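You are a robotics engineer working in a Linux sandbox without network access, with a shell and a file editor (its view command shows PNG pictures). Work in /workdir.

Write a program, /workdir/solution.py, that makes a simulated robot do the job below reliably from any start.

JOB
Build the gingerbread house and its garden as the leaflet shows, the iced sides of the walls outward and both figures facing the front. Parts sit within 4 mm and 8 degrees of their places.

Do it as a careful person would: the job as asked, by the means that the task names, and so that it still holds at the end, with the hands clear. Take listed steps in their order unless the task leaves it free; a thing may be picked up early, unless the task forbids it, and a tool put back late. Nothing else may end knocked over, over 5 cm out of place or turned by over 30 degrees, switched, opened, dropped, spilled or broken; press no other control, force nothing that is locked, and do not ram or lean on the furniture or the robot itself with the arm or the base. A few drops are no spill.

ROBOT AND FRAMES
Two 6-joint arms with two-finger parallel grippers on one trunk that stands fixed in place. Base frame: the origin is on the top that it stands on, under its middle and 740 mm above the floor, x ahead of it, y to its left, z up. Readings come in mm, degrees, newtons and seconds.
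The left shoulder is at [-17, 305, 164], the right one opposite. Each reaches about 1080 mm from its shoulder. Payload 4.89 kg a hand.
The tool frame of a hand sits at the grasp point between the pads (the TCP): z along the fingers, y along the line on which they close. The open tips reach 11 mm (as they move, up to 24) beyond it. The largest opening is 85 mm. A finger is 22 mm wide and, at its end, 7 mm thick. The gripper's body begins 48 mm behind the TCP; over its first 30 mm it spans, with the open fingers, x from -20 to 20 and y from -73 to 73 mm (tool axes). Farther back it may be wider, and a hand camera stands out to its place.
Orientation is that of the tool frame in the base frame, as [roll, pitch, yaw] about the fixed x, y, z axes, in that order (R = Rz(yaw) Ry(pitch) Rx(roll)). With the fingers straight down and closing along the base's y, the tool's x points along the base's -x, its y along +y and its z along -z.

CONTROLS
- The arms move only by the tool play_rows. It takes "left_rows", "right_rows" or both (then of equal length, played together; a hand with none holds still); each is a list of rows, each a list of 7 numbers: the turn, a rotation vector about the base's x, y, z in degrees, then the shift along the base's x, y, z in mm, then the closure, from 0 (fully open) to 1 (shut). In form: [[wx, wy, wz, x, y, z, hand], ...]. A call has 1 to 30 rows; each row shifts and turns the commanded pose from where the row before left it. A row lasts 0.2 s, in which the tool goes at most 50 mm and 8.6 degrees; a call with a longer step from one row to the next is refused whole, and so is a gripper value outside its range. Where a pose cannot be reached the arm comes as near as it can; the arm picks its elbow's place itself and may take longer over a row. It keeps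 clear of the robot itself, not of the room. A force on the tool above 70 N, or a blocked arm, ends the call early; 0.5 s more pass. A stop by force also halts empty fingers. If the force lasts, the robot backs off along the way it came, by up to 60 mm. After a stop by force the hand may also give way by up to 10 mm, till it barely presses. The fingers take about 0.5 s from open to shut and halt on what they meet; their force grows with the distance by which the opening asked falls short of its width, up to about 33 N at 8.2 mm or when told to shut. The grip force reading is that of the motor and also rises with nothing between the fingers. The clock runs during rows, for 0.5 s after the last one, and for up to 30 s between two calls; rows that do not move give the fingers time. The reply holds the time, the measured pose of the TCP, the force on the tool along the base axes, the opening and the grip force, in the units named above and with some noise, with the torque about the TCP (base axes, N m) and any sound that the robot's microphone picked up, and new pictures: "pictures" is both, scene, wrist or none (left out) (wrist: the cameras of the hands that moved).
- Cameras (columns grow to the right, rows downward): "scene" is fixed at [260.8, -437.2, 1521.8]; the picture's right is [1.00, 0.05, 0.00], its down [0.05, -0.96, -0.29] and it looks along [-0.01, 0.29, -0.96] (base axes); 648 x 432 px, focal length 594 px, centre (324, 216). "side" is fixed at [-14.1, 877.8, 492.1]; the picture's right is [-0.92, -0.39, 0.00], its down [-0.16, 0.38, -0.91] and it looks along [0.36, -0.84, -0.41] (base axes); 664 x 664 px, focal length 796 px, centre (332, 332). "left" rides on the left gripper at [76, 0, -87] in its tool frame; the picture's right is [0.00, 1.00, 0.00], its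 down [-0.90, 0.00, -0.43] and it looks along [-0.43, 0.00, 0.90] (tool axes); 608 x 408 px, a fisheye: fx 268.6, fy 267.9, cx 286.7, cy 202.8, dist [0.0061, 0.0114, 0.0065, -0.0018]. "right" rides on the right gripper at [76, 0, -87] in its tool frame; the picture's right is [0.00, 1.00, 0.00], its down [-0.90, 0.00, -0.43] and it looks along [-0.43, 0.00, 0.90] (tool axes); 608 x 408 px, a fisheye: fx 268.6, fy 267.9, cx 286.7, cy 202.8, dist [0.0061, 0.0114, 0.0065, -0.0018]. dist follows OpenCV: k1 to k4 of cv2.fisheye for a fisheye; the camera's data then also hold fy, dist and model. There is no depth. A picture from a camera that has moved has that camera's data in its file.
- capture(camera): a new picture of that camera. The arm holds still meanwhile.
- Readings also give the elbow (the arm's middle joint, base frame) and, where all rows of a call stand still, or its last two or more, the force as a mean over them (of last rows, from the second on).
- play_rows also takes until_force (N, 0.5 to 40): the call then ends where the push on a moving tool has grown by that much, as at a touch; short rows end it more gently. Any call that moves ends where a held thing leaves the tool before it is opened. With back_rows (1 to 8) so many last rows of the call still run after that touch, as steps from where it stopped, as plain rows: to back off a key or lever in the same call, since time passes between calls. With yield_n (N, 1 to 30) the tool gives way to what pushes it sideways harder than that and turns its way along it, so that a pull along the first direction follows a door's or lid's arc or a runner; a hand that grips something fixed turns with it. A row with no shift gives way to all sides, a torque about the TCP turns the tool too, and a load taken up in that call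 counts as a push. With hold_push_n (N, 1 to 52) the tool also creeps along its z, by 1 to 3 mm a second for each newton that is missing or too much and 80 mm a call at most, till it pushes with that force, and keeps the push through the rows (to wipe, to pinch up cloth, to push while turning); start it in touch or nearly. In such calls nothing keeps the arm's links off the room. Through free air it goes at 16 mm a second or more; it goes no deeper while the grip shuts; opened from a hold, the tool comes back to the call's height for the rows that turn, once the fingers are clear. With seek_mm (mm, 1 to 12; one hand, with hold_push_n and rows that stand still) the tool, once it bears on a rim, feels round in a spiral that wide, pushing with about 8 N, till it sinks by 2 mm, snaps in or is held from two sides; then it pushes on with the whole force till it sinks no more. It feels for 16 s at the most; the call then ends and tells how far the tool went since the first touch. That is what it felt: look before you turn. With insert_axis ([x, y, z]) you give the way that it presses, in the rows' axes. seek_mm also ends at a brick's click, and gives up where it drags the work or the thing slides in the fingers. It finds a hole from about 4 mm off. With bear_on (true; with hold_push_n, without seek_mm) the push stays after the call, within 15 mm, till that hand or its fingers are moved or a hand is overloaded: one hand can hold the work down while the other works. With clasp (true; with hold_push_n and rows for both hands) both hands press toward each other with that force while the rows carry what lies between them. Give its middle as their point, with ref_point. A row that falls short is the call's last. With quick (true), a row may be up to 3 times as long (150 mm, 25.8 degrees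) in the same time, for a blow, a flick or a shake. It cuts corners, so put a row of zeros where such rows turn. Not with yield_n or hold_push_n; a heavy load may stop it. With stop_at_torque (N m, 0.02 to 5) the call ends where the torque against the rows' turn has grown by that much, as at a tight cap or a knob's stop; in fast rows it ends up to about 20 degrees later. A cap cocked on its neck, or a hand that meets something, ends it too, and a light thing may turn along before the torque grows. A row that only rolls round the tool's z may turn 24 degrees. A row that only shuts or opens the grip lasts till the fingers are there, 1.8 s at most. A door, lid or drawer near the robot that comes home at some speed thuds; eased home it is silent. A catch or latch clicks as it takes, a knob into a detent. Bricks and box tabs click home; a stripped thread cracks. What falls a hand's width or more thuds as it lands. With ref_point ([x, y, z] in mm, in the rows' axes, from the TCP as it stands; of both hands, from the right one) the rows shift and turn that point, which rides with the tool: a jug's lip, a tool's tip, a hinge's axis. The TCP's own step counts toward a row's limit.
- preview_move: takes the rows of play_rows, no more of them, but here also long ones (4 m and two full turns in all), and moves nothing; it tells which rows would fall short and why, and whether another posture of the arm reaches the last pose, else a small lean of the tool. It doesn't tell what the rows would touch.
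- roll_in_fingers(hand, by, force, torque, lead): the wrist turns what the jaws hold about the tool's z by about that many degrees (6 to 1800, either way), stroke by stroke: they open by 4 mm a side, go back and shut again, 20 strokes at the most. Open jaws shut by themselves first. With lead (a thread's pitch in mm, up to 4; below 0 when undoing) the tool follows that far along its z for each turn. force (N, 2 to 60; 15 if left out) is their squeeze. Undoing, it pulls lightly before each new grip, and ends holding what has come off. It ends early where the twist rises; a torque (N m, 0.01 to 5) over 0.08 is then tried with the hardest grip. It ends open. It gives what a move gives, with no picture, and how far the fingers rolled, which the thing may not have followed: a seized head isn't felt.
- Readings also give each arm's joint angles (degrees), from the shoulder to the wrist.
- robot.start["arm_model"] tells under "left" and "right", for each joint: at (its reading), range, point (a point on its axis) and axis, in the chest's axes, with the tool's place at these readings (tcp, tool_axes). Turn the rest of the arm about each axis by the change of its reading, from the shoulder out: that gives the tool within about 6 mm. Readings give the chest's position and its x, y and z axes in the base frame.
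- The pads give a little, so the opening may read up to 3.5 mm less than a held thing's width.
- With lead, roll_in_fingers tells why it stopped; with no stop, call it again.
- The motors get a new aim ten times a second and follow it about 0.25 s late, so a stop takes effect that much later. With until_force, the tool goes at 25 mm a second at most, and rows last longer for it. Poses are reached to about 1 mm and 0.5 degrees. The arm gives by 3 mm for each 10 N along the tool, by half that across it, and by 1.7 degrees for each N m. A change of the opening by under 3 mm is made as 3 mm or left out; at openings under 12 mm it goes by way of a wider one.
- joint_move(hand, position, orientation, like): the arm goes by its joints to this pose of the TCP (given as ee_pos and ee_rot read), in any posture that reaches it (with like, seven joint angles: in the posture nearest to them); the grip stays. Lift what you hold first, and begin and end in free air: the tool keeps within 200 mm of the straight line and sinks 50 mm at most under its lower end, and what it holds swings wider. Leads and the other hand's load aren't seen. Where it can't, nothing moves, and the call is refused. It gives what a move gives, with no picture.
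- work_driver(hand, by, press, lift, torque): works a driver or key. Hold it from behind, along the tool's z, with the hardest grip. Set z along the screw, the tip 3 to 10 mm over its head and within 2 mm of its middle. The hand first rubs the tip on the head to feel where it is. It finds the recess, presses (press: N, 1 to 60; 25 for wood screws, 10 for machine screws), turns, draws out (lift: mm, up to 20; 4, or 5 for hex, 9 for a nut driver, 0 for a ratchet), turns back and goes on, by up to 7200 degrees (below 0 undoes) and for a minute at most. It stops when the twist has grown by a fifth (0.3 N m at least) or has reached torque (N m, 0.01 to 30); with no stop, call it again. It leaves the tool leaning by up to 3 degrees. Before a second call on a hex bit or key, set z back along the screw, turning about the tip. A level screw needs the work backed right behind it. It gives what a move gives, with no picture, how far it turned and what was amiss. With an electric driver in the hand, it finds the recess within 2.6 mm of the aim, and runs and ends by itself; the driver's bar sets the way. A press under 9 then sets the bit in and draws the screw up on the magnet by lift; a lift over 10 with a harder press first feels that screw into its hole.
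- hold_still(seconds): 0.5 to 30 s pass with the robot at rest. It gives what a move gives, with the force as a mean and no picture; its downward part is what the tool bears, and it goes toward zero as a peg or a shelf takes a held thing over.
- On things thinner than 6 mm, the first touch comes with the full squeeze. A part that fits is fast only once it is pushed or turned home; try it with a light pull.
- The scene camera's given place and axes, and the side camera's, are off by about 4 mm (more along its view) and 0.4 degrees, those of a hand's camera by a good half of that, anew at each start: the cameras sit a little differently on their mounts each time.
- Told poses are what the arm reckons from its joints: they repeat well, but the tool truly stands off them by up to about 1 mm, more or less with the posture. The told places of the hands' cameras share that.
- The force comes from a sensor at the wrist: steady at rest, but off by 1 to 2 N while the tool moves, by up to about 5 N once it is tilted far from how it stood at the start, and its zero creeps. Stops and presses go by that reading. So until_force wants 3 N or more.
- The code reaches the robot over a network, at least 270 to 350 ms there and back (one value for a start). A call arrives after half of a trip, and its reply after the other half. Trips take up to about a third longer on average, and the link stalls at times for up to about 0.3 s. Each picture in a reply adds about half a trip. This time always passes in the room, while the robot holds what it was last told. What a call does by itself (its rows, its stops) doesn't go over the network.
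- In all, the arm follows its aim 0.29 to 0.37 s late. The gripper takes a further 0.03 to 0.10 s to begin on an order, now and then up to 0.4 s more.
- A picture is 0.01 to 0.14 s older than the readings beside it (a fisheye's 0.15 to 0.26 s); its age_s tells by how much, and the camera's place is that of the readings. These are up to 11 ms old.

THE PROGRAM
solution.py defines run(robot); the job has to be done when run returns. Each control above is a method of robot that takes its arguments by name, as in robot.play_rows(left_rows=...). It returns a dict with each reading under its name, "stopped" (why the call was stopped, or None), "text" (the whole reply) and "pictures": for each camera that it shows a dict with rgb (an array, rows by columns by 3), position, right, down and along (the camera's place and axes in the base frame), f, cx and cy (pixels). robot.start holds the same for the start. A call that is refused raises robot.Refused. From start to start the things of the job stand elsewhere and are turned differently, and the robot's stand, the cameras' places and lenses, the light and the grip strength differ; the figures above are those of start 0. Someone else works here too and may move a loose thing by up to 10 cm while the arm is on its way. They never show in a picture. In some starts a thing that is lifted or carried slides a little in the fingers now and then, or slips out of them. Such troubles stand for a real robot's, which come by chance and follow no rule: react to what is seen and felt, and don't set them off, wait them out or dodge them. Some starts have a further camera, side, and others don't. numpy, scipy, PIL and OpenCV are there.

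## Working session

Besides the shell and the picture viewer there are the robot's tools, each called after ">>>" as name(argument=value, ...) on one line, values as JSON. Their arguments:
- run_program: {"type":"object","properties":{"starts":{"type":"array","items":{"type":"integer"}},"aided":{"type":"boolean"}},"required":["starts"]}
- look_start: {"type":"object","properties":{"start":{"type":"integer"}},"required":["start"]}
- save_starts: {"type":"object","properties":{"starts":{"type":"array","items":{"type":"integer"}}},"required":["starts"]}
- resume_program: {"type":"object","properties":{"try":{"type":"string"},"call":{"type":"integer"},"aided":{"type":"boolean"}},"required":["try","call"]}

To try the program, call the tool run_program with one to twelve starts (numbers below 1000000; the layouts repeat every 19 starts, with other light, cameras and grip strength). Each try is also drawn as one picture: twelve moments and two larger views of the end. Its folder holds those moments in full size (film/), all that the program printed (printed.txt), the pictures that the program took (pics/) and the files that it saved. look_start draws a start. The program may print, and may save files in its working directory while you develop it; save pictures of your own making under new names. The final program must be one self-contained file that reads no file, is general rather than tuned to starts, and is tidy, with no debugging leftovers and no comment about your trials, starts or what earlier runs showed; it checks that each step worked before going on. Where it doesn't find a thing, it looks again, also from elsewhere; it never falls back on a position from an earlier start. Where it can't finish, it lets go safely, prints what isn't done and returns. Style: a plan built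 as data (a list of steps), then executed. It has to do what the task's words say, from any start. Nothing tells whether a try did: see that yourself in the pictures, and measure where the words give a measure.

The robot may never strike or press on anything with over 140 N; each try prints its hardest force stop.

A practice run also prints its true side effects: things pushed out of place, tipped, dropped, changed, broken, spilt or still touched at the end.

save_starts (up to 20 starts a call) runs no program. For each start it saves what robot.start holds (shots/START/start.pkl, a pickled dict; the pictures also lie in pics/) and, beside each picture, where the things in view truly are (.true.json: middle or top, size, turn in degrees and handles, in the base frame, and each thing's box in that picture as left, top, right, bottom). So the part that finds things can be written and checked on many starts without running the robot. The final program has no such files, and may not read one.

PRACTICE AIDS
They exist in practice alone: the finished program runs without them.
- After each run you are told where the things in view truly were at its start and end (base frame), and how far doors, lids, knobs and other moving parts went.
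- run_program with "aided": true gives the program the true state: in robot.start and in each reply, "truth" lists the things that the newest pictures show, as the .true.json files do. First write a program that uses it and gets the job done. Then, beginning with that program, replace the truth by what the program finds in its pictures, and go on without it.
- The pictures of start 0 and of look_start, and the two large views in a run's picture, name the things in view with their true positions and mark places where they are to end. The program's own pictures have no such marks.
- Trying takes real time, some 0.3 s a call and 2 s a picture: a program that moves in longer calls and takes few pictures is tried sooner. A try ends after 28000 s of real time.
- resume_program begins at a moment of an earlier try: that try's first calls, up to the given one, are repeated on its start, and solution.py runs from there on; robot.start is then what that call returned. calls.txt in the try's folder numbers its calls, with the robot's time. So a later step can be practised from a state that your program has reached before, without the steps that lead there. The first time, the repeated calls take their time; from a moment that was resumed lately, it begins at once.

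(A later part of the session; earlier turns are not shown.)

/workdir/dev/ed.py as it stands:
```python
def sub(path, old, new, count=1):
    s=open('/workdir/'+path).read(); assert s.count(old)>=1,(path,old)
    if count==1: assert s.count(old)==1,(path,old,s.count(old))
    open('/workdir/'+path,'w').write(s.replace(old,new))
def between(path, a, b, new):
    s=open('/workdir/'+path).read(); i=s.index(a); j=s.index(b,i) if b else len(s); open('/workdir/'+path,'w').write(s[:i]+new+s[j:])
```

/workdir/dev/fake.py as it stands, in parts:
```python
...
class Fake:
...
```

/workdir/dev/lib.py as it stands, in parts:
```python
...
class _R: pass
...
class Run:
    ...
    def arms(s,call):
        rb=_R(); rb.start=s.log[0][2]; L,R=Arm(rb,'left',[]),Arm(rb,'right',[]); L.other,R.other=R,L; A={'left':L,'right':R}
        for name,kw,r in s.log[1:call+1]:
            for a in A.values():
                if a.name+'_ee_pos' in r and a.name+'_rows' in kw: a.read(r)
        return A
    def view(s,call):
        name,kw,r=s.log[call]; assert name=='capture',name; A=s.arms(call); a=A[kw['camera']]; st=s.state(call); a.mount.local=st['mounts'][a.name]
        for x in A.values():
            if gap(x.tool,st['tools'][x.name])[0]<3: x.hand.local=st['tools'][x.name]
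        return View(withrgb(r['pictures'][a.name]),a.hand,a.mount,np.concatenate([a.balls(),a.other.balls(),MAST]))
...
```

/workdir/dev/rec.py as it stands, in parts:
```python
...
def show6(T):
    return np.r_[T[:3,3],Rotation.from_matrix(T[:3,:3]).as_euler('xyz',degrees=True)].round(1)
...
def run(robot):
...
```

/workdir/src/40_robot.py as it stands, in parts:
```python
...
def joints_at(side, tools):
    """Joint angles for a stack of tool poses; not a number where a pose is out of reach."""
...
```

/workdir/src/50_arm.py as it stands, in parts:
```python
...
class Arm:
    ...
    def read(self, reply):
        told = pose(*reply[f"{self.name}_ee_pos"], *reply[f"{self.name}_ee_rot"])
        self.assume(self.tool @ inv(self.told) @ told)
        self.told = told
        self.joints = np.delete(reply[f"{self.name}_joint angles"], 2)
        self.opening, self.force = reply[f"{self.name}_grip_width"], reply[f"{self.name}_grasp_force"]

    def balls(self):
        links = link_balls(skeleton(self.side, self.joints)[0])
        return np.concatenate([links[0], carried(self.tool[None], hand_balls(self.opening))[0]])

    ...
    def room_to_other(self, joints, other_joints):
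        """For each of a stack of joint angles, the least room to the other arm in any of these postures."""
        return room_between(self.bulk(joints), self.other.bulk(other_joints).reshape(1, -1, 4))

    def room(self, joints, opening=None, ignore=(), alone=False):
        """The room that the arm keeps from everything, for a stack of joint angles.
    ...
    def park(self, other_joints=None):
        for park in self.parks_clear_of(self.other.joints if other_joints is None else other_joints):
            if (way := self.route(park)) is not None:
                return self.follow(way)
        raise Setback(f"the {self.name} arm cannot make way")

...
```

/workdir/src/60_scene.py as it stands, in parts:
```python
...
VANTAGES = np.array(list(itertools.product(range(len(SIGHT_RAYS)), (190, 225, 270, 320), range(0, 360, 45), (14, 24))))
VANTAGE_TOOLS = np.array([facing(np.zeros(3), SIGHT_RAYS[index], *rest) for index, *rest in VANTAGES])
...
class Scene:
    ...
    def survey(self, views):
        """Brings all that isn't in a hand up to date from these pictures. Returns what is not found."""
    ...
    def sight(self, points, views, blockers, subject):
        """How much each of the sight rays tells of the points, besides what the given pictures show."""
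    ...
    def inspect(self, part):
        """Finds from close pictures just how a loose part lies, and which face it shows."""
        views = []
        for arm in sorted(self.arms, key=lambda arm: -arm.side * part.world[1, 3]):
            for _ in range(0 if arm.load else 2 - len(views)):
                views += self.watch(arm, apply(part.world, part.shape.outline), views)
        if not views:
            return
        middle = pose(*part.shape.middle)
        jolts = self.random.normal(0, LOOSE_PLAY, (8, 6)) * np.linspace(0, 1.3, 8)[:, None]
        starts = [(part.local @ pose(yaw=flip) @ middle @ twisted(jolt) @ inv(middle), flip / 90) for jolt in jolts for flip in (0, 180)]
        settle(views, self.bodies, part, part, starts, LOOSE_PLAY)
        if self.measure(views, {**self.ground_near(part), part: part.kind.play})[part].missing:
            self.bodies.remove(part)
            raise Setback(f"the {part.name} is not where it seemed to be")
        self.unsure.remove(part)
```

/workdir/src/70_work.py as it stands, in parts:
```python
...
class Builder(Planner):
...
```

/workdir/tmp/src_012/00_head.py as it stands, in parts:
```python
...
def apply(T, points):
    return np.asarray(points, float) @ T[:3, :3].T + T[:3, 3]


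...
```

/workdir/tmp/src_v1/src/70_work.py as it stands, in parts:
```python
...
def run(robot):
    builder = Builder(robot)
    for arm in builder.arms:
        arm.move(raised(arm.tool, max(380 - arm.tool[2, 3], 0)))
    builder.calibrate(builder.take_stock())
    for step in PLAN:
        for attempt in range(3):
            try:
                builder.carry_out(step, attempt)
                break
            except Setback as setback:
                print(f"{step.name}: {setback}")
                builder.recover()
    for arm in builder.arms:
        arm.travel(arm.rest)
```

```bash
cd /workdir; export OMP_NUM_THREADS=1; cat > dev/nv.py <<'E'
__name__='x'; exec(open('/workdir/dev/fake.py').read())
_w=Scene.watch
def watch(self,arm,points,views=(),busy=()):
    v=_w(self,arm,points,views,busy)
    if not v:
        tools = VANTAGE_TOOLS.copy(); tools[:, :3, 3] += points.mean(0); joints = joints_at(arm.side, tools); ok=~np.isnan(joints[:,0])
        s=self.sight(points, views, arm.other.balls(), arm.other.load)[VANTAGES.T[0]]; ok2=ok&(s>0); j=joints[ok2]
        others = np.vstack([arm.other.joints, *(joints_at(arm.other.side, tool) for tool in busy)]); others = others[~np.isnan(others[:, 0])]
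        ro=np.concatenate([arm.room_to_other(b,others) for b in np.array_split(j,len(j)//80+1)]); j2=j[ro>12]; r=np.concatenate([arm.room(b) for b in np.array_split(j2,len(j2)//80+1)]) if len(j2) else np.zeros(0)
        print(N,arm.name,'at',points.mean(0).round(),'ik',ok.sum(),'sight',ok2.sum(),'other',len(j2),'room',(r>18).sum(),'me',arm.joints.round(),arm.room(arm.joints).round(),'other',arm.other.joints.round(),show6(arm.other.tool),'free',j2[r>18][:3].round())
    return v
Scene.watch=watch
VERB=False
for N in map(int,sys.argv[1:]):
    F=Fake(N); OUT=[]; run(F)
E
python3 dev/nv.py 4 & python3 dev/nv.py 6; wait
```

```text
6 right at [212. -59.  66.] ik 6263 sight 5831 other 52 room 9 me [ 70. -25.  75.  50.  90.  -0.] [30.] other [ 82.  29. 102.  96. 145. 130.] [ 194.82  -68.75  105.13  178.99   61.77 -150.98] free [[-29.   3. 144.  85.  49. -26.]
 [-30.  -4. 135.  70.  50. -70.]
 [-32.   8. 136.  71.  57. -34.]]
6 right at [212. -59.  66.] ik 6263 sight 5831 other 52 room 9 me [ 70. -25.  75.  50.  90.  -0.] [30.] other [ 82.  29. 102.  96. 145. 130.] [ 194.82  -68.75  105.13  178.99   61.77 -150.98] free [[-29.   3. 144.  85.  49. -26.]
 [-30.  -4. 135.  70.  50. -70.]
 [-32.   8. 136.  71.  57. -34.]]
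The house and its garden are built.
4 left at [250. 531.  18.] ik 5574 sight 5574 other 1949 room 1135 me [  1.   2. 125.  81.  78.  91.] [12.] other [ 67.  21. 101. 128. 101.  62.] [ 212.88  173.35  124.11 -180.     12.   -175.31] free [[-63.  19. 115.  74.  98. 126.]
 [-62.  30. 108.  71. 104.  83.]
 [-62.  21. 109.  70.  97. 127.]]
4 left at [250. 531.  18.] ik 5574 sight 5574 other 1949 room 1135 me [  1.   2. 125.  81.  78.  91.] [12.] other [ 67.  21. 101. 128. 101.  62.] [ 212.88  173.35  124.11 -180.     12.   -175.31] free [[-63.  19. 115.  74.  98. 126.]
 [-62.  30. 108.  71. 104.  83.]
 [-62.  21. 109.  70.  97. 127.]]
4 right at [250. 531.  18.] ik 2173 sight 2173 other 8 room 2 me [ 67.  21. 101. 128. 101.  62.] [12.] other [  1.   2. 125.  81.  78.  91.] [288.95 231.32 118.29 134.42  -8.1  -81.81] free [[ 64.  35.  84. 162.  81.  36.]
 [ 64.  32.  86. 151.  83. 125.]]
4 right at [ 288. -304.   10.] ik 5671 sight 5671 other 5351 room 3455 me [ 67.  52.  55.  73. 129. 111.] [12.] other [ 24.  21.  93.  81.  88. -70.] [ 422.1   105.09  140.23 -147.48   -9.73   83.85] free [[ -11.   21.  113.   74.   91.  130.]
 [  -8.   25.  107.   66.   97.  132.]
 [   6.   25.  107.   72.   93. -132.]]
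The house and its garden are built.
```

```bash
cd /workdir; export OMP_NUM_THREADS=1; python3 - <<'E'
exec(open('/workdir/dev/ed.py').read())
sub('src/60_scene.py','''            for _ in range(0 if arm.load else 2 - len(views)):
                views += self.watch(arm, apply(part.world, part.shape.outline), views)
''','''            for attempt in range(3):
                if len(views) < min(attempt + 1, 2) and not arm.load:
                    if attempt > len(views):
                        arm.other.park()
                    views += self.watch(arm, apply(part.world, part.shape.outline), views)
''')
E
python3 dev/fake.py 4 | cut -c1-500; dev/build.sh dev/rec.py
cat > dev/insp.py <<'E'
# replay: the survey + inspect code on recorded pictures (smoke test)
exec(open('/workdir/dev/lib.py').read())
R=Run('012_start11'); rb=_R(); rb.start=R.log[0][2]; B=Builder(rb)
caps=[i for i,(n,k,r) in enumerate(R.log) if n=='capture'][:4]; V=[R.view(i) for i in caps]
for v,c in zip(V,caps):
    a=B.arms[R.log[c][1]['camera']=='right']; v.mount=a.mount
t=time.time(); print([b.name for b in B.survey(V)],time.time()-t)
for b in B.bodies:
    if not b.parent: print(b.name,show6(b.world))
part=B.parts[-1]; views=[R.view(564),R.view(566)]; B.watch=lambda *a,**k:[views.pop()]
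t=time.time(); B.inspect(part); print(show6(part.world),time.time()-t)
E
python3 dev/insp.py
```

```text
The house and its garden are built.
4 sim 953s cpu 66 gabl:R0>0 gabl:L0>0 wall:L0>0 wall:L0>0 roof:R0>40 roof/1:L12>30[561,260] cand:R0>0 fork:R0>0 fork:L0>0 poin:R0>0 poin:L0>0[738,272] ging:L12>12 snow:R12>12 (NOVIEW) oran/1:R40>50 (NOVIEW) purp/1:R40>41[1025,309] fenc:R0>0 fenc/2:L36>36* fenc:L12>12[832,294]
2001 solution.py
[] 73.16205430030823
board [294.82  51.04  -0.01   0.    -0.   -92.44]
tray [295.64 336.64  -0.    -0.    -0.   -88.55]
tray [ 289.07 -236.71   -0.      0.      0.    -89.35]
leaflet [461.1  -23.42   0.     0.    -0.   -85.14]
roof panel [234.93 289.48   7.7   -0.57   0.07  91.41]
roof panel [ 226.7  -191.49    7.62    0.54    0.25  -89.38]
candy stick [ 290.65 -199.06   13.35   -0.49   -0.24  -89.35]
orange lollipop [286.21 411.11  53.37  -2.89   0.87 107.98]
purple lollipop [ 208.09 -320.78   15.1    94.95    0.19   57.27]
[ 212.71 -319.7    21.1   -86.3    12.15 -116.76] 0.8048453330993652
```

>>> run_program(starts=[1,2,4,5,6,7,8,9,10,13,14,15], aided=true)

```text
start 1: the program ran to its end; ended at 2311 s after 844 calls; force stops 0; side effects: none; picture: runs/013_start1/film.png
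truly, at the start (base frame, mm): iced house board middle [247.0, 150.0, 13.0], turned -89.0 degrees; gingerbread gable middle [346.0, 384.0, 60.0], turned -92.0 degrees; gingerbread gable middle [347.0, -93.0, 60.0], turned -90.0 degrees; gingerbread wall middle [300.0, 364.0, 36.0], turned -92.0 degrees; gingerbread wall middle [301.0, -71.0, 36.0], turned -90.0 degrees; forked tree half middle [303.0, 448.0, 38.0], turned -92.0 degrees; forked tree half middle [301.0, -155.0, 38.0], turned -90.0 degrees; pointed tree half middle [350.0, 496.0, 46.0], turned -92.0 degrees; pointed tree half middle [347.0, -205.0, 46.0], turned -90.0 degrees; gingerbread man middle [305.0, 510.0, 40.0], turned -92.0 degrees; snowman biscuit middle [301.0, -217.0, 41.0], turned -90.0 degrees; biscuit fence middle [200.0, 497.0, 26.0], turned -92.0 degrees; biscuit fence middle [197.0, -201.0, 26.0], turned -90.0 degrees; gingerbread roof panel middle [192.0, 386.0, 20.0], turned -92.0 degrees; lollipop middle [156.0, 541.0, 18.0], turned 27.0 degrees; gingerbread roof panel middle [193.0, -89.0, 20.0], turned -90.0 degrees
truly, at the end (base frame, mm): iced house board middle [247.0, 150.0, 13.0], turned -89.0 degrees; gingerbread gable middle [331.0, 150.0, 64.0], turned 91.0 degrees; gingerbread gable middle [234.0, 149.0, 64.0], turned -90.0 degrees; gingerbread wall middle [283.0, 196.0, 40.0], turned -179.0 degrees; gingerbread wall middle [283.0, 104.0, 40.0], turned 0.0 degrees; forked tree half middle [297.0, 258.0, 42.0], turned 1.0 degrees; forked tree half middle [300.0, 43.0, 42.0], turned 1.0 degrees; pointed tree half middle [297.0, 258.0, 50.0], turned 91.0 degrees; pointed tree half middle [300.0, 43.0, 50.0], turned 91.0 degrees; gingerbread man middle [188.0,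 183.0, 44.0], turned -89.0 degrees; snowman biscuit middle [189.0, 108.0, 45.0], turned -90.0 degrees; biscuit fence middle [158.0, 53.0, 30.0], turned 90.0 degrees; biscuit fence middle [155.0, 244.0, 30.0], turned -89.0 degrees; gingerbread roof panel middle [283.0, 113.0, 100.0], turned 1.0 degrees; lollipop middle [210.0, 260.0, 41.0], turned -33.0 degrees; gingerbread roof panel middle [283.0, 186.0, 100.0], turned 1.0 degrees
gingerbread man: the gingerbread man has shifted too far in the fingers
gingerbread man: the gingerbread man has shifted too far in the fingers
gingerbread man: the gingerbread man has shifted too far in the fingers
gingerbread man: the gingerbread man has shifted too far in the fingers
orange lollipop: the orange lollipop has shifted too far in the fingers
purple lollipop: the purple lollipop has shifted too far in the fingers
The house and its garden are built.

start 2: the program ran to its end; ended at 1798 s after 683 calls; force stops 0; side effects: none; picture: runs/013_start2/film.png
truly, at the start (base frame, mm): iced house board middle [255.0, 100.0, 13.0], turned -90.0 degrees; gingerbread gable middle [348.0, 333.0, 60.0], turned -93.0 degrees; gingerbread gable middle [347.0, -143.0, 60.0], turned -90.0 degrees; gingerbread wall middle [300.0, 314.0, 36.0], turned -93.0 degrees; gingerbread wall middle [301.0, -121.0, 36.0], turned -90.0 degrees; forked tree half middle [305.0, 398.0, 38.0], turned -93.0 degrees; forked tree half middle [301.0, -205.0, 38.0], turned -90.0 degrees; pointed tree half middle [353.0, 445.0, 46.0], turned -93.0 degrees; pointed tree half middle [347.0, -255.0, 46.0], turned -90.0 degrees; gingerbread man middle [308.0, 459.0, 40.0], turned -93.0 degrees; snowman biscuit middle [301.0,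 -267.0, 41.0], turned -90.0 degrees; biscuit fence middle [203.0, 449.0, 26.0], turned -93.0 degrees; biscuit fence middle [197.0, -251.0, 26.0], turned -90.0 degrees; gingerbread roof panel middle [194.0, 337.0, 20.0], turned -93.0 degrees; lollipop middle [255.0, 454.0, 37.0], turned -93.0 degrees; gingerbread roof panel middle [176.0, -123.0, 20.0], turned -95.0 degrees
truly, at the end (base frame, mm): iced house board middle [255.0, 100.0, 13.0], turned -90.0 degrees; gingerbread gable middle [340.0, 100.0, 64.0], turned 90.0 degrees; gingerbread gable middle [243.0, 100.0, 64.0], turned -90.0 degrees; gingerbread wall middle [291.0, 146.0, 40.0], turned 180.0 degrees; gingerbread wall middle [291.0, 53.0, 40.0], turned 0.0 degrees; forked tree half middle [307.0, 208.0, 42.0], turned 180.0 degrees; forked tree half middle [308.0, -8.0, 42.0], turned 0.0 degrees; pointed tree half middle [307.0, 208.0, 50.0], turned -90.0 degrees; pointed tree half middle [308.0, -8.0, 50.0], turned -90.0 degrees; gingerbread man middle [197.0, 134.0, 44.0], turned -90.0 degrees; snowman biscuit middle [197.0, 60.0, 45.0], turned -90.0 degrees; biscuit fence middle [165.0, 5.0, 30.0], turned 90.0 degrees; biscuit fence middle [165.0, 196.0, 30.0], turned -90.0 degrees; gingerbread roof panel middle [291.0, 63.0, 100.0], turned 0.0 degrees; lollipop middle [221.0, 208.0, 41.0], turned -126.0 degrees; gingerbread roof panel middle [292.0, 137.0, 100.0], turned -180.0 degrees
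orange lollipop: the orange lollipop has shifted too far in the fingers
orange lollipop: the orange lollipop does not go into its place
purple lollipop: the purple lollipop has shifted too far in the fingers
left fence: the fence has shifted too far in the fingers
The house and its garden are built.

start 4: the program ran to its end; ended at 2201 s after 846 calls; force stops 0; side effects: none; picture: runs/013_start4/film.png
truly, at the start (base frame, mm): iced house board middle [271.0, 123.0, 13.0], turned -175.0 degrees; gingerbread gable middle [346.0, 388.0, 60.0], turned -88.0 degrees; gingerbread gable middle [347.0, -93.0, 60.0], turned -90.0 degrees; gingerbread wall middle [301.0, 365.0, 36.0], turned -88.0 degrees; gingerbread wall middle [301.0, -71.0, 36.0], turned -90.0 degrees; forked tree half middle [298.0, 449.0, 38.0], turned -88.0 degrees; forked tree half middle [301.0, -155.0, 38.0], turned -90.0 degrees; pointed tree half middle [342.0, 500.0, 46.0], turned -88.0 degrees; pointed tree half middle [347.0, -205.0, 46.0], turned -90.0 degrees; gingerbread man middle [296.0, 510.0, 40.0], turned -88.0 degrees; snowman biscuit middle [301.0, -217.0, 41.0], turned -90.0 degrees; biscuit fence middle [192.0, 491.0, 26.0], turned -88.0 degrees; biscuit fence middle [197.0, -201.0, 26.0], turned -90.0 degrees; gingerbread roof panel middle [245.0, 331.0, 20.0], turned 94.0 degrees; lollipop middle [257.0, 546.0, 18.0], turned -21.0 degrees; gingerbread roof panel middle [193.0, -89.0, 20.0], turned -90.0 degrees
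truly, at the end (base frame, mm): iced house board middle [271.0, 123.0, 13.0], turned -175.0 degrees; gingerbread gable middle [271.0, 135.0, 64.0], turned -176.0 degrees; gingerbread gable middle [278.0, 39.0, 64.0], turned 5.0 degrees; gingerbread wall middle [228.0, 84.0, 40.0], turned -85.0 degrees; gingerbread wall middle [320.0, 91.0, 40.0], turned 94.0 degrees; forked tree half middle [298.0, 449.0, 38.0], turned -88.0 degrees; forked tree half middle [301.0, 364.0, 38.0], turned 92.0 degrees; pointed tree half middle [342.0, 500.0, 46.0], turned -88.0 degrees; pointed tree half middle [347.0, -206.0, 46.0], turned -91.0 degrees; gingerbread man middle [296.0, 510.0, 40.0], turned -88.0 degrees; snowman biscuit middle [300.0, -217.0, 41.0], turned -91.0 degrees; biscuit fence middle [192.0, 491.0, 26.0], turned -88.0 degrees; biscuit fence middle [196.0, -199.0, 26.0], turned 89.0 degrees; gingerbread roof panel middle [238.0, 85.0, 100.0], turned 94.0 degrees; lollipop middle [257.0, 546.0, 18.0], turned -21.0 degrees; gingerbread roof panel middle [311.0, 90.0, 100.0], turned -86.0 degrees
back gable: the fingers did not get hold of the gable
back gable: the fingers did not get hold of the gable
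front gable: the fingers did not get hold of the gable
right wall: the fingers did not get hold of the wall
left roof panel: the roof panel has slipped out of the fingers
right roof panel: the roof panel has slipped out of the fingers
candy stick: the fingers did not get hold of the forked tree half
candy stick: the fingers did not get hold of the fence
candy stick: the fingers did not get hold of the fence
candy stick: the fingers did not get hold of the fence
candy stick: the fingers did not get hold of the fence
candy stick: the fingers did not get hold of the fence
candy stick: the fingers did not get hold of the fence
Not done: candy stick, left forked tree half, right forked tree half, left pointed tree half, right pointed tree half, gingerbread man, snowman, orange lollipop, purple lollipop, left fence, right fence

start 5: the program ran to its end; ended at 1478 s after 587 calls; force stops 0; side effects: none; picture: runs/013_start5/film.png
truly, at the start (base frame, mm): iced house board middle [305.0, 100.0, 13.0], turned -90.0 degrees; gingerbread gable middle [397.0, 343.0, 60.0], turned -90.0 degrees; gingerbread gable middle [397.0, -143.0, 60.0], turned -90.0 degrees; gingerbread wall middle [351.0, 321.0, 36.0], turned -90.0 degrees; gingerbread wall middle [351.0, -121.0, 36.0], turned -90.0 degrees; forked tree half middle [351.0, 405.0, 38.0], turned -90.0 degrees; forked tree half middle [351.0, -205.0, 38.0], turned -90.0 degrees; pointed tree half middle [397.0, 455.0, 46.0], turned -90.0 degrees; pointed tree half middle [397.0, -255.0, 46.0], turned -90.0 degrees; gingerbread man middle [351.0, 467.0, 40.0], turned -90.0 degrees; snowman biscuit middle [351.0, -267.0, 41.0], turned -90.0 degrees; biscuit fence middle [247.0, 451.0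, 26.0], turned -90.0 degrees; biscuit fence middle [247.0, -251.0, 26.0], turned -90.0 degrees; gingerbread roof panel middle [228.0, 334.0, 20.0], turned -38.0 degrees; lollipop middle [333.0, 490.0, 10.0], turned 8.0 degrees; gingerbread roof panel middle [224.0, -130.0, 20.0], turned 80.0 degrees
truly, at the end (base frame, mm): iced house board middle [305.0, 100.0, 13.0], turned -90.0 degrees; gingerbread gable middle [390.0, 100.0, 64.0], turned 90.0 degrees; gingerbread gable middle [292.0, 100.0, 64.0], turned -90.0 degrees; gingerbread wall middle [340.0, 146.0, 40.0], turned 180.0 degrees; gingerbread wall middle [341.0, 53.0, 40.0], turned 0.0 degrees; forked tree half middle [358.0, 208.0, 42.0], turned 0.0 degrees; forked tree half middle [357.0, -8.0, 42.0], turned 0.0 degrees; pointed tree half middle [358.0, 208.0, 50.0], turned -89.0 degrees; pointed tree half middle [358.0, -8.0, 50.0], turned -90.0 degrees; gingerbread man middle [247.0, 134.0, 44.0], turned -90.0 degrees; snowman biscuit middle [247.0, 60.0, 45.0], turned -90.0 degrees; biscuit fence middle [215.0, 3.0, 30.0], turned -90.0 degrees; biscuit fence middle [215.0, 196.0, 30.0], turned -90.0 degrees; gingerbread roof panel middle [341.0, 63.0, 100.0], turned 180.0 degrees; lollipop middle [273.0, 209.0, 41.0], turned 92.0 degrees; gingerbread roof panel middle [341.0, 137.0, 100.0], turned 0.0 degrees
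left fence: there is no room to grasp the fence
The house and its garden are built.

start 6: the program ran to its end; ended at 1716 s after 650 calls; force stops 0; side effects: none; picture: runs/013_start6/film.png
truly, at the start (base frame, mm): iced house board middle [246.0, 51.0, 13.0], turned -90.0 degrees; gingerbread gable middle [348.0, 292.0, 60.0], turned -89.0 degrees; gingerbread gable middle [347.0, -193.0, 60.0], turned -90.0 degrees; gingerbread wall middle [302.0, 269.0, 36.0], turned -89.0 degrees; gingerbread wall middle [301.0, -171.0, 36.0], turned -90.0 degrees; forked tree half middle [301.0, 353.0, 38.0], turned -89.0 degrees; forked tree half middle [301.0, -255.0, 38.0], turned -90.0 degrees; pointed tree half middle [346.0, 404.0, 46.0], turned -89.0 degrees; pointed tree half middle [347.0, -305.0, 46.0], turned -90.0 degrees; gingerbread man middle [300.0, 415.0, 40.0], turned -89.0 degrees; snowman biscuit middle [301.0, -317.0, 41.0], turned -90.0 degrees; biscuit fence middle [196.0, 398.0, 26.0], turned -89.0 degrees; biscuit fence middle [197.0, -301.0, 26.0], turned -90.0 degrees; gingerbread roof panel middle [194.0, 286.0, 20.0], turned -89.0 degrees; lollipop middle [248.0, 406.0, 37.0], turned -89.0 degrees; gingerbread roof panel middle [193.0, -189.0, 20.0], turned -90.0 degrees
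truly, at the end (base frame, mm): iced house board middle [246.0, 51.0, 13.0], turned -90.0 degrees; gingerbread gable middle [330.0, 51.0, 64.0], turned 90.0 degrees; gingerbread gable middle [233.0, 51.0, 64.0], turned -90.0 degrees; gingerbread wall middle [282.0, 97.0, 40.0], turned 180.0 degrees; gingerbread wall middle [282.0, 4.0, 40.0], turned 0.0 degrees; forked tree half middle [298.0, 158.0, 42.0], turned 180.0 degrees; forked tree half middle [298.0, -57.0, 42.0], turned 0.0 degrees; pointed tree half middle [298.0, 158.0, 50.0], turned -90.0 degrees; pointed tree half middle [298.0, -57.0, 50.0], turned -90.0 degrees; gingerbread man middle [188.0, 85.0, 44.0], turned -90.0 degrees; snowman biscuit middle [188.0, 11.0, 45.0], turned -90.0 degrees; biscuit fence middle [155.0, -45.0, 30.0], turned 90.0 degrees; biscuit fence middle [156.0, 147.0, 30.0], turned -90.0 degrees; gingerbread roof panel middle [282.0, 14.0, 100.0], turned 0.0 degrees; lollipop middle [211.0, 159.0, 41.0], turned 95.0 degrees; gingerbread roof panel middle [282.0, 87.0, 100.0], turned 0.0 degrees
right fence: the fence does not sit in the fingers as it did
right fence: the fence does not sit in the fingers as it did
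right fence: the fence does not sit in the fingers as it did
The house and its garden are built.

start 7: the program ran to its end; ended at 2043 s after 708 calls; force stops 0; side effects: gb lolly0 broken; picture: runs/013_start7/film.png
truly, at the start (base frame, mm): iced house board middle [304.0, 97.0, 13.0], turned -89.0 degrees; gingerbread gable middle [381.0, 338.0, 60.0], turned -93.0 degrees; gingerbread gable middle [410.0, -142.0, 60.0], turned -89.0 degrees; gingerbread wall middle [334.0, 318.0, 36.0], turned -93.0 degrees; gingerbread wall middle [363.0, -121.0, 36.0], turned -89.0 degrees; forked tree half middle [338.0, 402.0, 38.0], turned -93.0 degrees; forked tree half middle [365.0, -205.0, 38.0], turned -89.0 degrees; pointed tree half middle [386.0, 450.0, 46.0], turned -93.0 degrees; pointed tree half middle [412.0, -254.0, 46.0], turned -89.0 degrees; gingerbread man middle [341.0, 464.0, 40.0], turned -93.0 degrees; snowman biscuit middle [366.0, -267.0, 41.0], turned -89.0 degrees; biscuit fence middle [236.0, 453.0, 26.0], turned -93.0 degrees; biscuit fence middle [262.0, -253.0, 26.0], turned -89.0 degrees; gingerbread roof panel middle [227.0, 341.0, 20.0], turned -93.0 degrees; lollipop middle [203.0, 486.0, 18.0], turned 4.0 degrees; gingerbread roof panel middle [256.0, -142.0, 20.0], turned -89.0 degrees
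truly, at the end (base frame, mm): iced house board middle [304.0, 97.0, 13.0], turned -89.0 degrees; gingerbread gable middle [388.0, 98.0, 64.0], turned 91.0 degrees; gingerbread gable middle [291.0, 97.0, 64.0], turned -89.0 degrees; gingerbread wall middle [339.0, 144.0, 40.0], turned -179.0 degrees; gingerbread wall middle [340.0, 51.0, 40.0], turned 1.0 degrees; forked tree half middle [353.0, 206.0, 42.0], turned 1.0 degrees; forked tree half middle [357.0, -10.0, 42.0], turned -179.0 degrees; pointed tree half middle [353.0, 206.0, 50.0], turned 92.0 degrees; pointed tree half middle [358.0, -10.0, 50.0], turned 91.0 degrees; gingerbread man middle [245.0, 130.0, 44.0], turned -88.0 degrees; snowman biscuit middle [246.0, 55.0, 45.0], turned -89.0 degrees; biscuit fence middle [236.0, 453.0, 26.0], turned -93.0 degrees; biscuit fence middle [262.0, -253.0, 26.0], turned -89.0 degrees; gingerbread roof panel middle [340.0, 61.0, 100.0], turned -179.0 degrees; lollipop middle [294.0, 649.0, 8.0], turned 80.0 degrees; gingerbread roof panel middle [340.0, 135.0, 100.0], turned 1.0 degrees
orange lollipop: the orange lollipop does not sit in the fingers as it did
orange lollipop: the orange lollipop does not sit in the fingers as it did
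orange lollipop: the orange lollipop does not sit in the fingers as it did
orange lollipop: the orange lollipop does not sit in the fingers as it did
orange lollipop: there is no way to bring a orange lollipop to its place
orange lollipop: the orange lollipop did not stay in its place
orange lollipop: the orange lollipop has shifted too far in the fingers
orange lollipop: the orange lollipop has slipped out of the fingers
orange lollipop: the orange lollipop has shifted too far in the fingers
Not done: orange lollipop, purple lollipop, left fence, right fence

start 8: the program ran to its end; ended at 2270 s after 876 calls; force stops 0; side effects: gb lolly1 broken; picture: runs/013_start8/film.png
truly, at the start (base frame, mm): iced house board middle [238.0, 163.0, 13.0], turned 10.0 degrees; gingerbread gable middle [347.0, 393.0, 60.0], turned -90.0 degrees; gingerbread gable middle [344.0, -91.0, 60.0], turned -87.0 degrees; gingerbread wall middle [301.0, 371.0, 36.0], turned -90.0 degrees; gingerbread wall middle [297.0, -72.0, 36.0], turned -87.0 degrees; forked tree half middle [301.0, 455.0, 38.0], turned -90.0 degrees; forked tree half middle [301.0, -156.0, 38.0], turned -87.0 degrees; pointed tree half middle [347.0, 505.0, 46.0], turned -90.0 degrees; pointed tree half middle [350.0, -203.0, 46.0], turned -87.0 degrees; gingerbread man middle [301.0, 517.0, 40.0], turned -90.0 degrees; snowman biscuit middle [305.0, -218.0, 41.0], turned -87.0 degrees; biscuit fence middle [197.0, 501.0, 26.0], turned -90.0 degrees; biscuit fence middle [200.0, -208.0, 26.0], turned -87.0 degrees; gingerbread roof panel middle [193.0, 389.0, 20.0], turned -90.0 degrees; lollipop middle [266.0, 524.0, 18.0], turned -161.0 degrees; gingerbread roof panel middle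 [190.0, -96.0, 20.0], turned -87.0 degrees
truly, at the end (base frame, mm): iced house board middle [238.0, 163.0, 13.0], turned 10.0 degrees; gingerbread gable middle [223.0, 246.0, 64.0], turned -170.0 degrees; gingerbread gable middle [240.0, 150.0, 64.0], turned 10.0 degrees; gingerbread wall middle [186.0, 189.0, 40.0], turned -80.0 degrees; gingerbread wall middle [277.0, 206.0, 40.0], turned 100.0 degrees; forked tree half middle [122.0, 194.0, 42.0], turned -80.0 degrees; forked tree half middle [335.0, 233.0, 42.0], turned 100.0 degrees; pointed tree half middle [122.0, 194.0, 50.0], turned 11.0 degrees; pointed tree half middle [335.0, 233.0, 50.0], turned 10.0 degrees; gingerbread man middle [215.0, 100.0, 44.0], turned 10.0 degrees; snowman biscuit middle [288.0, 113.0, 45.0], turned 9.0 degrees; biscuit fence middle [197.0, 501.0, 26.0], turned -90.0 degrees; biscuit fence middle [200.0, -208.0, 26.0], turned -87.0 degrees; gingerbread roof panel middle [268.0, 204.0, 100.0], turned 100.0 degrees; lollipop middle [139.0, 108.0, 41.0], turned 63.0 degrees; gingerbread roof panel middle [195.0, 191.0, 100.0], turned 100.0 degrees
snowman: the snowman does not go into its place
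snowman: the snowman does not go into its place
purple lollipop: the fingers did not get hold of the purple lollipop
purple lollipop: the purple lollipop is not where it was
purple lollipop: the fingers did not get hold of the purple lollipop
purple lollipop: the purple lollipop is not where it was
purple lollipop: the purple lollipop is not where it was
purple lollipop: the purple lollipop is not where it was
purple lollipop: the purple lollipop is not where it was
purple lollipop: the fingers did not get hold of the purple lollipop
purple lollipop: the fingers did not get hold of the purple lollipop
purple lollipop: the purple lollipop is not where it was
purple lollipop: the purple lollipop is not where it was
Not done: purple lollipop, left fence, right fence

start 9: the program ran to its end; ended at 2055 s after 782 calls; force stops 0; side effects: none; picture: runs/013_start9/film.png
truly, at the start (base frame, mm): iced house board middle [241.0, 150.0, 13.0], turned -93.0 degrees; gingerbread gable middle [340.0, 396.0, 60.0], turned -88.0 degrees; gingerbread gable middle [347.0, -93.0, 60.0], turned -90.0 degrees; gingerbread wall middle [295.0, 372.0, 36.0], turned -88.0 degrees; gingerbread wall middle [301.0, -71.0, 36.0], turned -90.0 degrees; forked tree half middle [293.0, 456.0, 38.0], turned -88.0 degrees; forked tree half middle [301.0, -155.0, 38.0], turned -90.0 degrees; pointed tree half middle [337.0, 508.0, 46.0], turned -88.0 degrees; pointed tree half middle [347.0, -205.0, 46.0], turned -90.0 degrees; gingerbread man middle [291.0, 518.0, 40.0], turned -88.0 degrees; snowman biscuit middle [301.0, -217.0, 41.0], turned -90.0 degrees; biscuit fence middle [188.0, 500.0, 26.0], turned -88.0 degrees; biscuit fence middle [197.0, -201.0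, 26.0], turned -90.0 degrees; gingerbread roof panel middle [186.0, 388.0, 20.0], turned -88.0 degrees; lollipop middle [234.0, 553.0, 10.0], turned 178.0 degrees; gingerbread roof panel middle [193.0, -89.0, 20.0], turned -90.0 degrees
truly, at the end (base frame, mm): iced house board middle [241.0, 150.0, 13.0], turned -93.0 degrees; gingerbread gable middle [326.0, 145.0, 64.0], turned 87.0 degrees; gingerbread gable middle [228.0, 150.0, 64.0], turned -93.0 degrees; gingerbread wall middle [279.0, 194.0, 40.0], turned 177.0 degrees; gingerbread wall middle [275.0, 101.0, 40.0], turned -3.0 degrees; forked tree half middle [299.0, 254.0, 42.0], turned -3.0 degrees; forked tree half middle [288.0, 39.0, 42.0], turned -3.0 degrees; pointed tree half middle [299.0, 254.0, 50.0], turned -93.0 degrees; pointed tree half middle [288.0, 39.0, 50.0], turned -93.0 degrees; gingerbread man middle [185.0, 187.0, 44.0], turned -93.0 degrees; snowman biscuit middle [181.0, 112.0, 45.0], turned -93.0 degrees; biscuit fence middle [147.0, 59.0, 30.0], turned -93.0 degrees; biscuit fence middle [156.0, 250.0, 30.0], turned -92.0 degrees; gingerbread roof panel middle [275.0, 111.0, 100.0], turned -3.0 degrees; lollipop middle [212.0, 258.0, 41.0], turned 140.0 degrees; gingerbread roof panel middle [279.0, 184.0, 100.0], turned 177.0 degrees
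left roof panel: the roof panel is not where it seemed to be
gingerbread man: the gingerbread man has shifted too far in the fingers
gingerbread man: the gingerbread man has shifted too far in the fingers
orange lollipop: the orange lollipop has shifted too far in the fingers
purple lollipop: the purple lollipop has slipped out of the fingers
right fence: the right arm did not arrive (it fell short)
The house and its garden are built.

start 10: the program ran to its end; ended at 1709 s after 624 calls; force stops 0; side effects: gb lolly1 broken; picture: runs/013_start10/film.png
truly, at the start (base frame, mm): iced house board middle [294.0, 91.0, 13.0], turned -90.0 degrees; gingerbread gable middle [397.0, 340.0, 60.0], turned -88.0 degrees; gingerbread gable middle [401.0, -146.0, 60.0], turned -90.0 degrees; gingerbread wall middle [352.0, 316.0, 36.0], turned -88.0 degrees; gingerbread wall middle [355.0, -124.0, 36.0], turned -90.0 degrees; forked tree half middle [348.0, 400.0, 38.0], turned -88.0 degrees; forked tree half middle [355.0, -208.0, 38.0], turned -90.0 degrees; pointed tree half middle [392.0, 452.0, 46.0], turned -88.0 degrees; pointed tree half middle [401.0, -258.0, 46.0], turned -90.0 degrees; gingerbread man middle [346.0, 462.0, 40.0], turned -88.0 degrees; snowman biscuit middle [355.0, -270.0, 41.0], turned -90.0 degrees; biscuit fence middle [243.0, 442.0, 26.0], turned -88.0 degrees; biscuit fence middle [251.0, -253.0, 26.0], turned -90.0 degrees; gingerbread roof panel middle [243.0, 330.0, 20.0], turned -88.0 degrees; lollipop middle [191.0, 480.0, 10.0], turned -43.0 degrees; gingerbread roof panel middle [247.0, -141.0, 20.0], turned -90.0 degrees
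truly, at the end (base frame, mm): iced house board middle [294.0, 92.0, 13.0], turned -90.0 degrees; gingerbread gable middle [378.0, 92.0, 64.0], turned 90.0 degrees; gingerbread gable middle [281.0, 92.0, 64.0], turned -90.0 degrees; gingerbread wall middle [329.0, 138.0, 40.0], turned 180.0 degrees; gingerbread wall middle [330.0, 45.0, 40.0], turned 0.0 degrees; forked tree half middle [346.0, 200.0, 42.0], turned -180.0 degrees; forked tree half middle [346.0, -17.0, 42.0], turned 180.0 degrees; pointed tree half middle [346.0, 200.0, 50.0], turned -90.0 degrees; pointed tree half middle [346.0, -17.0, 50.0], turned 90.0 degrees; gingerbread man middle [235.0, 125.0, 44.0], turned -90.0 degrees; snowman biscuit middle [236.0, 51.0, 45.0], turned -90.0 degrees; biscuit fence middle [204.0, -4.0, 30.0], turned 90.0 degrees; biscuit fence middle [203.0, 188.0, 30.0], turned -90.0 degrees; gingerbread roof panel middle [330.0, 55.0, 100.0], turned 0.0 degrees; lollipop middle [259.0, 199.0, 41.0], turned 24.0 degrees; gingerbread roof panel middle [330.0, 129.0, 100.0], turned -180.0 degrees
The house and its garden are built.

start 13: the program ran to its end; ended at 5438 s after 1964 calls; force stops 0; side effects: gb lolly0 is still touched; picture: runs/013_start13/film.png
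truly, at the start (base frame, mm): iced house board middle [297.0, 102.0, 13.0], turned -90.0 degrees; gingerbread gable middle [391.0, 341.0, 60.0], turned -93.0 degrees; gingerbread gable middle [385.0, -133.0, 60.0], turned -90.0 degrees; gingerbread wall middle [344.0, 321.0, 36.0], turned -93.0 degrees; gingerbread wall middle [339.0, -111.0, 36.0], turned -90.0 degrees; forked tree half middle [348.0, 405.0, 38.0], turned -93.0 degrees; forked tree half middle [339.0, -195.0, 38.0], turned -90.0 degrees; pointed tree half middle [396.0, 453.0, 46.0], turned -93.0 degrees; pointed tree half middle [385.0, -245.0, 46.0], turned -90.0 degrees; gingerbread man middle [351.0, 467.0, 40.0], turned -93.0 degrees; snowman biscuit middle [338.0, -257.0, 41.0], turned -90.0 degrees; biscuit fence middle [246.0, 456.0, 26.0], turned -93.0 degrees; biscuit fence middle [235.0, -240.0, 26.0], turned -90.0 degrees; gingerbread roof panel middle [237.0, 345.0, 20.0], turned -93.0 degrees; lollipop middle [285.0, 486.0, 18.0], turned -53.0 degrees; gingerbread roof panel middle [231.0, -128.0, 20.0], turned -90.0 degrees
truly, at the end (base frame, mm): iced house board middle [297.0, 102.0, 13.0], turned -90.0 degrees; gingerbread gable middle [381.0, 102.0, 64.0], turned 90.0 degrees; gingerbread gable middle [284.0, 102.0, 64.0], turned -90.0 degrees; gingerbread wall middle [332.0, 148.0, 40.0], turned -180.0 degrees; gingerbread wall middle [333.0, 56.0, 40.0], turned 0.0 degrees; forked tree half middle [349.0, -6.0, 42.0], turned 0.0 degrees; forked tree half middle [348.0, 210.0, 42.0], turned 0.0 degrees; pointed tree half middle [348.0, 210.0, 50.0], turned 90.0 degrees; pointed tree half middle [349.0, -6.0, 50.0], turned 90.0 degrees; gingerbread man middle [238.0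, 135.0, 44.0], turned -90.0 degrees; snowman biscuit middle [239.0, 61.0, 45.0], turned -89.0 degrees; biscuit fence middle [246.0, 456.0, 26.0], turned -93.0 degrees; biscuit fence middle [235.0, -242.0, 26.0], turned -89.0 degrees; gingerbread roof panel middle [333.0, 65.0, 100.0], turned -180.0 degrees; lollipop middle [387.0, 548.0, 43.0], turned 79.0 degrees; gingerbread roof panel middle [332.0, 139.0, 100.0], turned 0.0 degrees
t hold of the wall
right wall: the fingers did not get hold of the wall
right wall: the fingers did not get hold of the wall
right wall: the fingers did not get hold of the wall
left forked tree half: the fingers did not get hold of the forked tree half
left forked tree half: the fingers did not get hold of the forked tree half
left forked tree half: the fingers did not get hold of the forked tree half
left forked tree half: the fingers did not get hold of the forked tree half
left forked tree half: the fingers did not get hold of the forked tree half
left forked tree half: the fingers did not get hold of the forked tree half
left forked tree half: the forked tree half has slipped out of the fingers
left forked tree half: the fingers did not get hold of the forked tree half
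left pointed tree half: the fingers did not get hold of the pointed tree half
right pointed tree half: the fingers did not get hold of the pointed tree half
gingerbread man: the fingers did not get hold of the gingerbread man
gingerbread man: the fingers did not get hold of the gingerbread man
gingerbread man: the fingers did not get hold of the gingerbread man
gingerbread man: the fingers did not get hold of the gingerbread man
gingerbread man: the fingers did not get hold of the gingerbread man
snowman: the fingers did not get hold of the snowman
snowman: the snowman does not go into its place
snowman: the snowman does not go into its place
snowman: the snowman does not go into its place
snowman: the fingers did not get hold of the snowman
orange lollipop: the orange lollipop does not sit in the fingers as it did
orange lollipop: the orange lollipop does not sit in the fingers as it did
orange lollipop: the orange lollipop does not sit in the fingers as it did
orange lollipop: the orange lollipop does not sit in the fingers as it did
orange lollipop: there is no place to put the orange lollipop down
orange lollipop: there is no place to put the orange lollipop down
orange lollipop: there is no place to put the orange lollipop down
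orange lollipop: there is no place to put the orange lollipop down
orange lollipop: there is no place to put the orange lollipop down
orange lollipop: there is no place to put the orange lollipop down
orange lollipop: there is no place to put the orange lollipop down
orange lollipop: there is no place to put the orange lollipop down
Stopped: there is no place to put the orange lollipop down
Not done: orange lollipop, purple lollipop, left fence, right fence

start 14: the program ran to its end; ended at 2448 s after 741 calls; force stops 0; side effects: none; picture: runs/013_start14/film.png
truly, at the start (base frame, mm): iced house board middle [255.0, 150.0, 13.0], turned -90.0 degrees; gingerbread gable middle [347.0, 393.0, 60.0], turned -90.0 degrees; gingerbread gable middle [345.0, -95.0, 60.0], turned -90.0 degrees; gingerbread wall middle [301.0, 371.0, 36.0], turned -90.0 degrees; gingerbread wall middle [299.0, -73.0, 36.0], turned -90.0 degrees; forked tree half middle [301.0, 455.0, 38.0], turned -90.0 degrees; forked tree half middle [299.0, -157.0, 38.0], turned -90.0 degrees; pointed tree half middle [347.0, 505.0, 46.0], turned -90.0 degrees; pointed tree half middle [345.0, -207.0, 46.0], turned -90.0 degrees; gingerbread man middle [301.0, 517.0, 40.0], turned -90.0 degrees; snowman biscuit middle [299.0, -219.0, 41.0], turned -90.0 degrees; biscuit fence middle [197.0, 501.0, 26.0], turned -90.0 degrees; biscuit fence middle [195.0, -203.0, 26.0], turned -90.0 degrees; gingerbread roof panel middle [231.0, 387.0, 20.0], turned 89.0 degrees; lollipop middle [249.0, 509.0, 37.0], turned -90.0 degrees; gingerbread roof panel middle [191.0, -91.0, 20.0], turned -90.0 degrees
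truly, at the end (base frame, mm): iced house board middle [255.0, 150.0, 13.0], turned -90.0 degrees; gingerbread gable middle [339.0, 150.0, 64.0], turned 90.0 degrees; gingerbread gable middle [243.0, 151.0, 64.0], turned -90.0 degrees; gingerbread wall middle [291.0, 196.0, 40.0], turned 180.0 degrees; gingerbread wall middle [291.0, 104.0, 40.0], turned 0.0 degrees; forked tree half middle [301.0, 455.0, 38.0], turned -90.0 degrees; forked tree half middle [299.0, -158.0, 38.0], turned -90.0 degrees; pointed tree half middle [347.0, 505.0, 46.0], turned -90.0 degrees; pointed tree half middle [345.0, -208.0, 46.0], turned -90.0 degrees; gingerbread man middle [301.0, 517.0, 40.0], turned -90.0 degrees; snowman biscuit middle [299.0, -220.0, 41.0], turned -90.0 degrees; biscuit fence middle [197.0, 501.0, 26.0], turned -90.0 degrees; biscuit fence middle [195.0, -204.0, 26.0], turned -90.0 degrees; gingerbread roof panel middle [258.0, 43.0, 37.0], turned -158.0 degrees; lollipop middle [248.0, 509.0, 37.0], turned -90.0 degrees; gingerbread roof panel middle [291.0, 187.0, 100.0], turned 179.0 degrees
right roof panel: the roof panel has slipped out of the fingers
left wall: the wall is not where it seemed to be
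left wall: there is no way to bring a wall to its place
left wall: there is no way to bring a wall to its place
left wall: there is no way to bring a wall to its place
left wall: the wall is not where it seemed to be
left wall: there is no way to bring a wall to its place
left wall: there is no way to bring a wall to its place
left wall: there is no way to bring a wall to its place
left wall: there is no way to bring a wall to its place
left wall: there is no way to bring a wall to its place
left wall: there is no way to bring a wall to its place
Not done: left wall, right roof panel, candy stick, left forked tree half, right forked tree half, left pointed tree half, right pointed tree half, gingerbread man, snowman, orange lollipop, purple lollipop, left fence, right fence

start 15: the program ran to its end; ended at 1439 s after 574 calls; force stops 0; side effects: none; picture: runs/013_start15/film.png
truly, at the start (base frame, mm): iced house board middle [305.0, 100.0, 13.0], turned -90.0 degrees; gingerbread gable middle [381.0, 346.0, 60.0], turned -87.0 degrees; gingerbread gable middle [397.0, -143.0, 60.0], turned -90.0 degrees; gingerbread wall middle [336.0, 322.0, 36.0], turned -87.0 degrees; gingerbread wall middle [351.0, -121.0, 36.0], turned -90.0 degrees; forked tree half middle [332.0, 406.0, 38.0], turned -87.0 degrees; forked tree half middle [351.0, -205.0, 38.0], turned -90.0 degrees; pointed tree half middle [376.0, 458.0, 46.0], turned -87.0 degrees; pointed tree half middle [397.0, -255.0, 46.0], turned -90.0 degrees; gingerbread man middle [329.0, 468.0, 40.0], turned -87.0 degrees; snowman biscuit middle [351.0, -267.0, 41.0], turned -90.0 degrees; biscuit fence middle [226.0, 448.0, 26.0], turned -87.0 degrees; biscuit fence middle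 [247.0, -251.0, 26.0], turned -90.0 degrees; gingerbread roof panel middle [227.0, 335.0, 20.0], turned -87.0 degrees; lollipop middle [198.0, 503.0, 7.0], turned 106.0 degrees; gingerbread roof panel middle [243.0, -139.0, 20.0], turned -90.0 degrees
truly, at the end (base frame, mm): iced house board middle [305.0, 100.0, 13.0], turned -90.0 degrees; gingerbread gable middle [390.0, 100.0, 64.0], turned 90.0 degrees; gingerbread gable middle [293.0, 100.0, 64.0], turned -90.0 degrees; gingerbread wall middle [342.0, 146.0, 40.0], turned 180.0 degrees; gingerbread wall middle [341.0, 54.0, 40.0], turned 0.0 degrees; forked tree half middle [357.0, 208.0, 42.0], turned 0.0 degrees; forked tree half middle [356.0, -8.0, 42.0], turned 0.0 degrees; pointed tree half middle [356.0, 208.0, 50.0], turned -90.0 degrees; pointed tree half middle [356.0, -8.0, 50.0], turned 90.0 degrees; gingerbread man middle [247.0, 134.0, 44.0], turned -90.0 degrees; snowman biscuit middle [247.0, 59.0, 45.0], turned -90.0 degrees; biscuit fence middle [215.0, 3.0, 30.0], turned 90.0 degrees; biscuit fence middle [215.0, 196.0, 30.0], turned 90.0 degrees; gingerbread roof panel middle [341.0, 63.0, 100.0], turned -180.0 degrees; lollipop middle [272.0, 208.0, 41.0], turned 12.0 degrees; gingerbread roof panel middle [341.0, 137.0, 100.0], turned -180.0 degrees
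left fence: there is no room to grasp the fence
The house and its garden are built.
```

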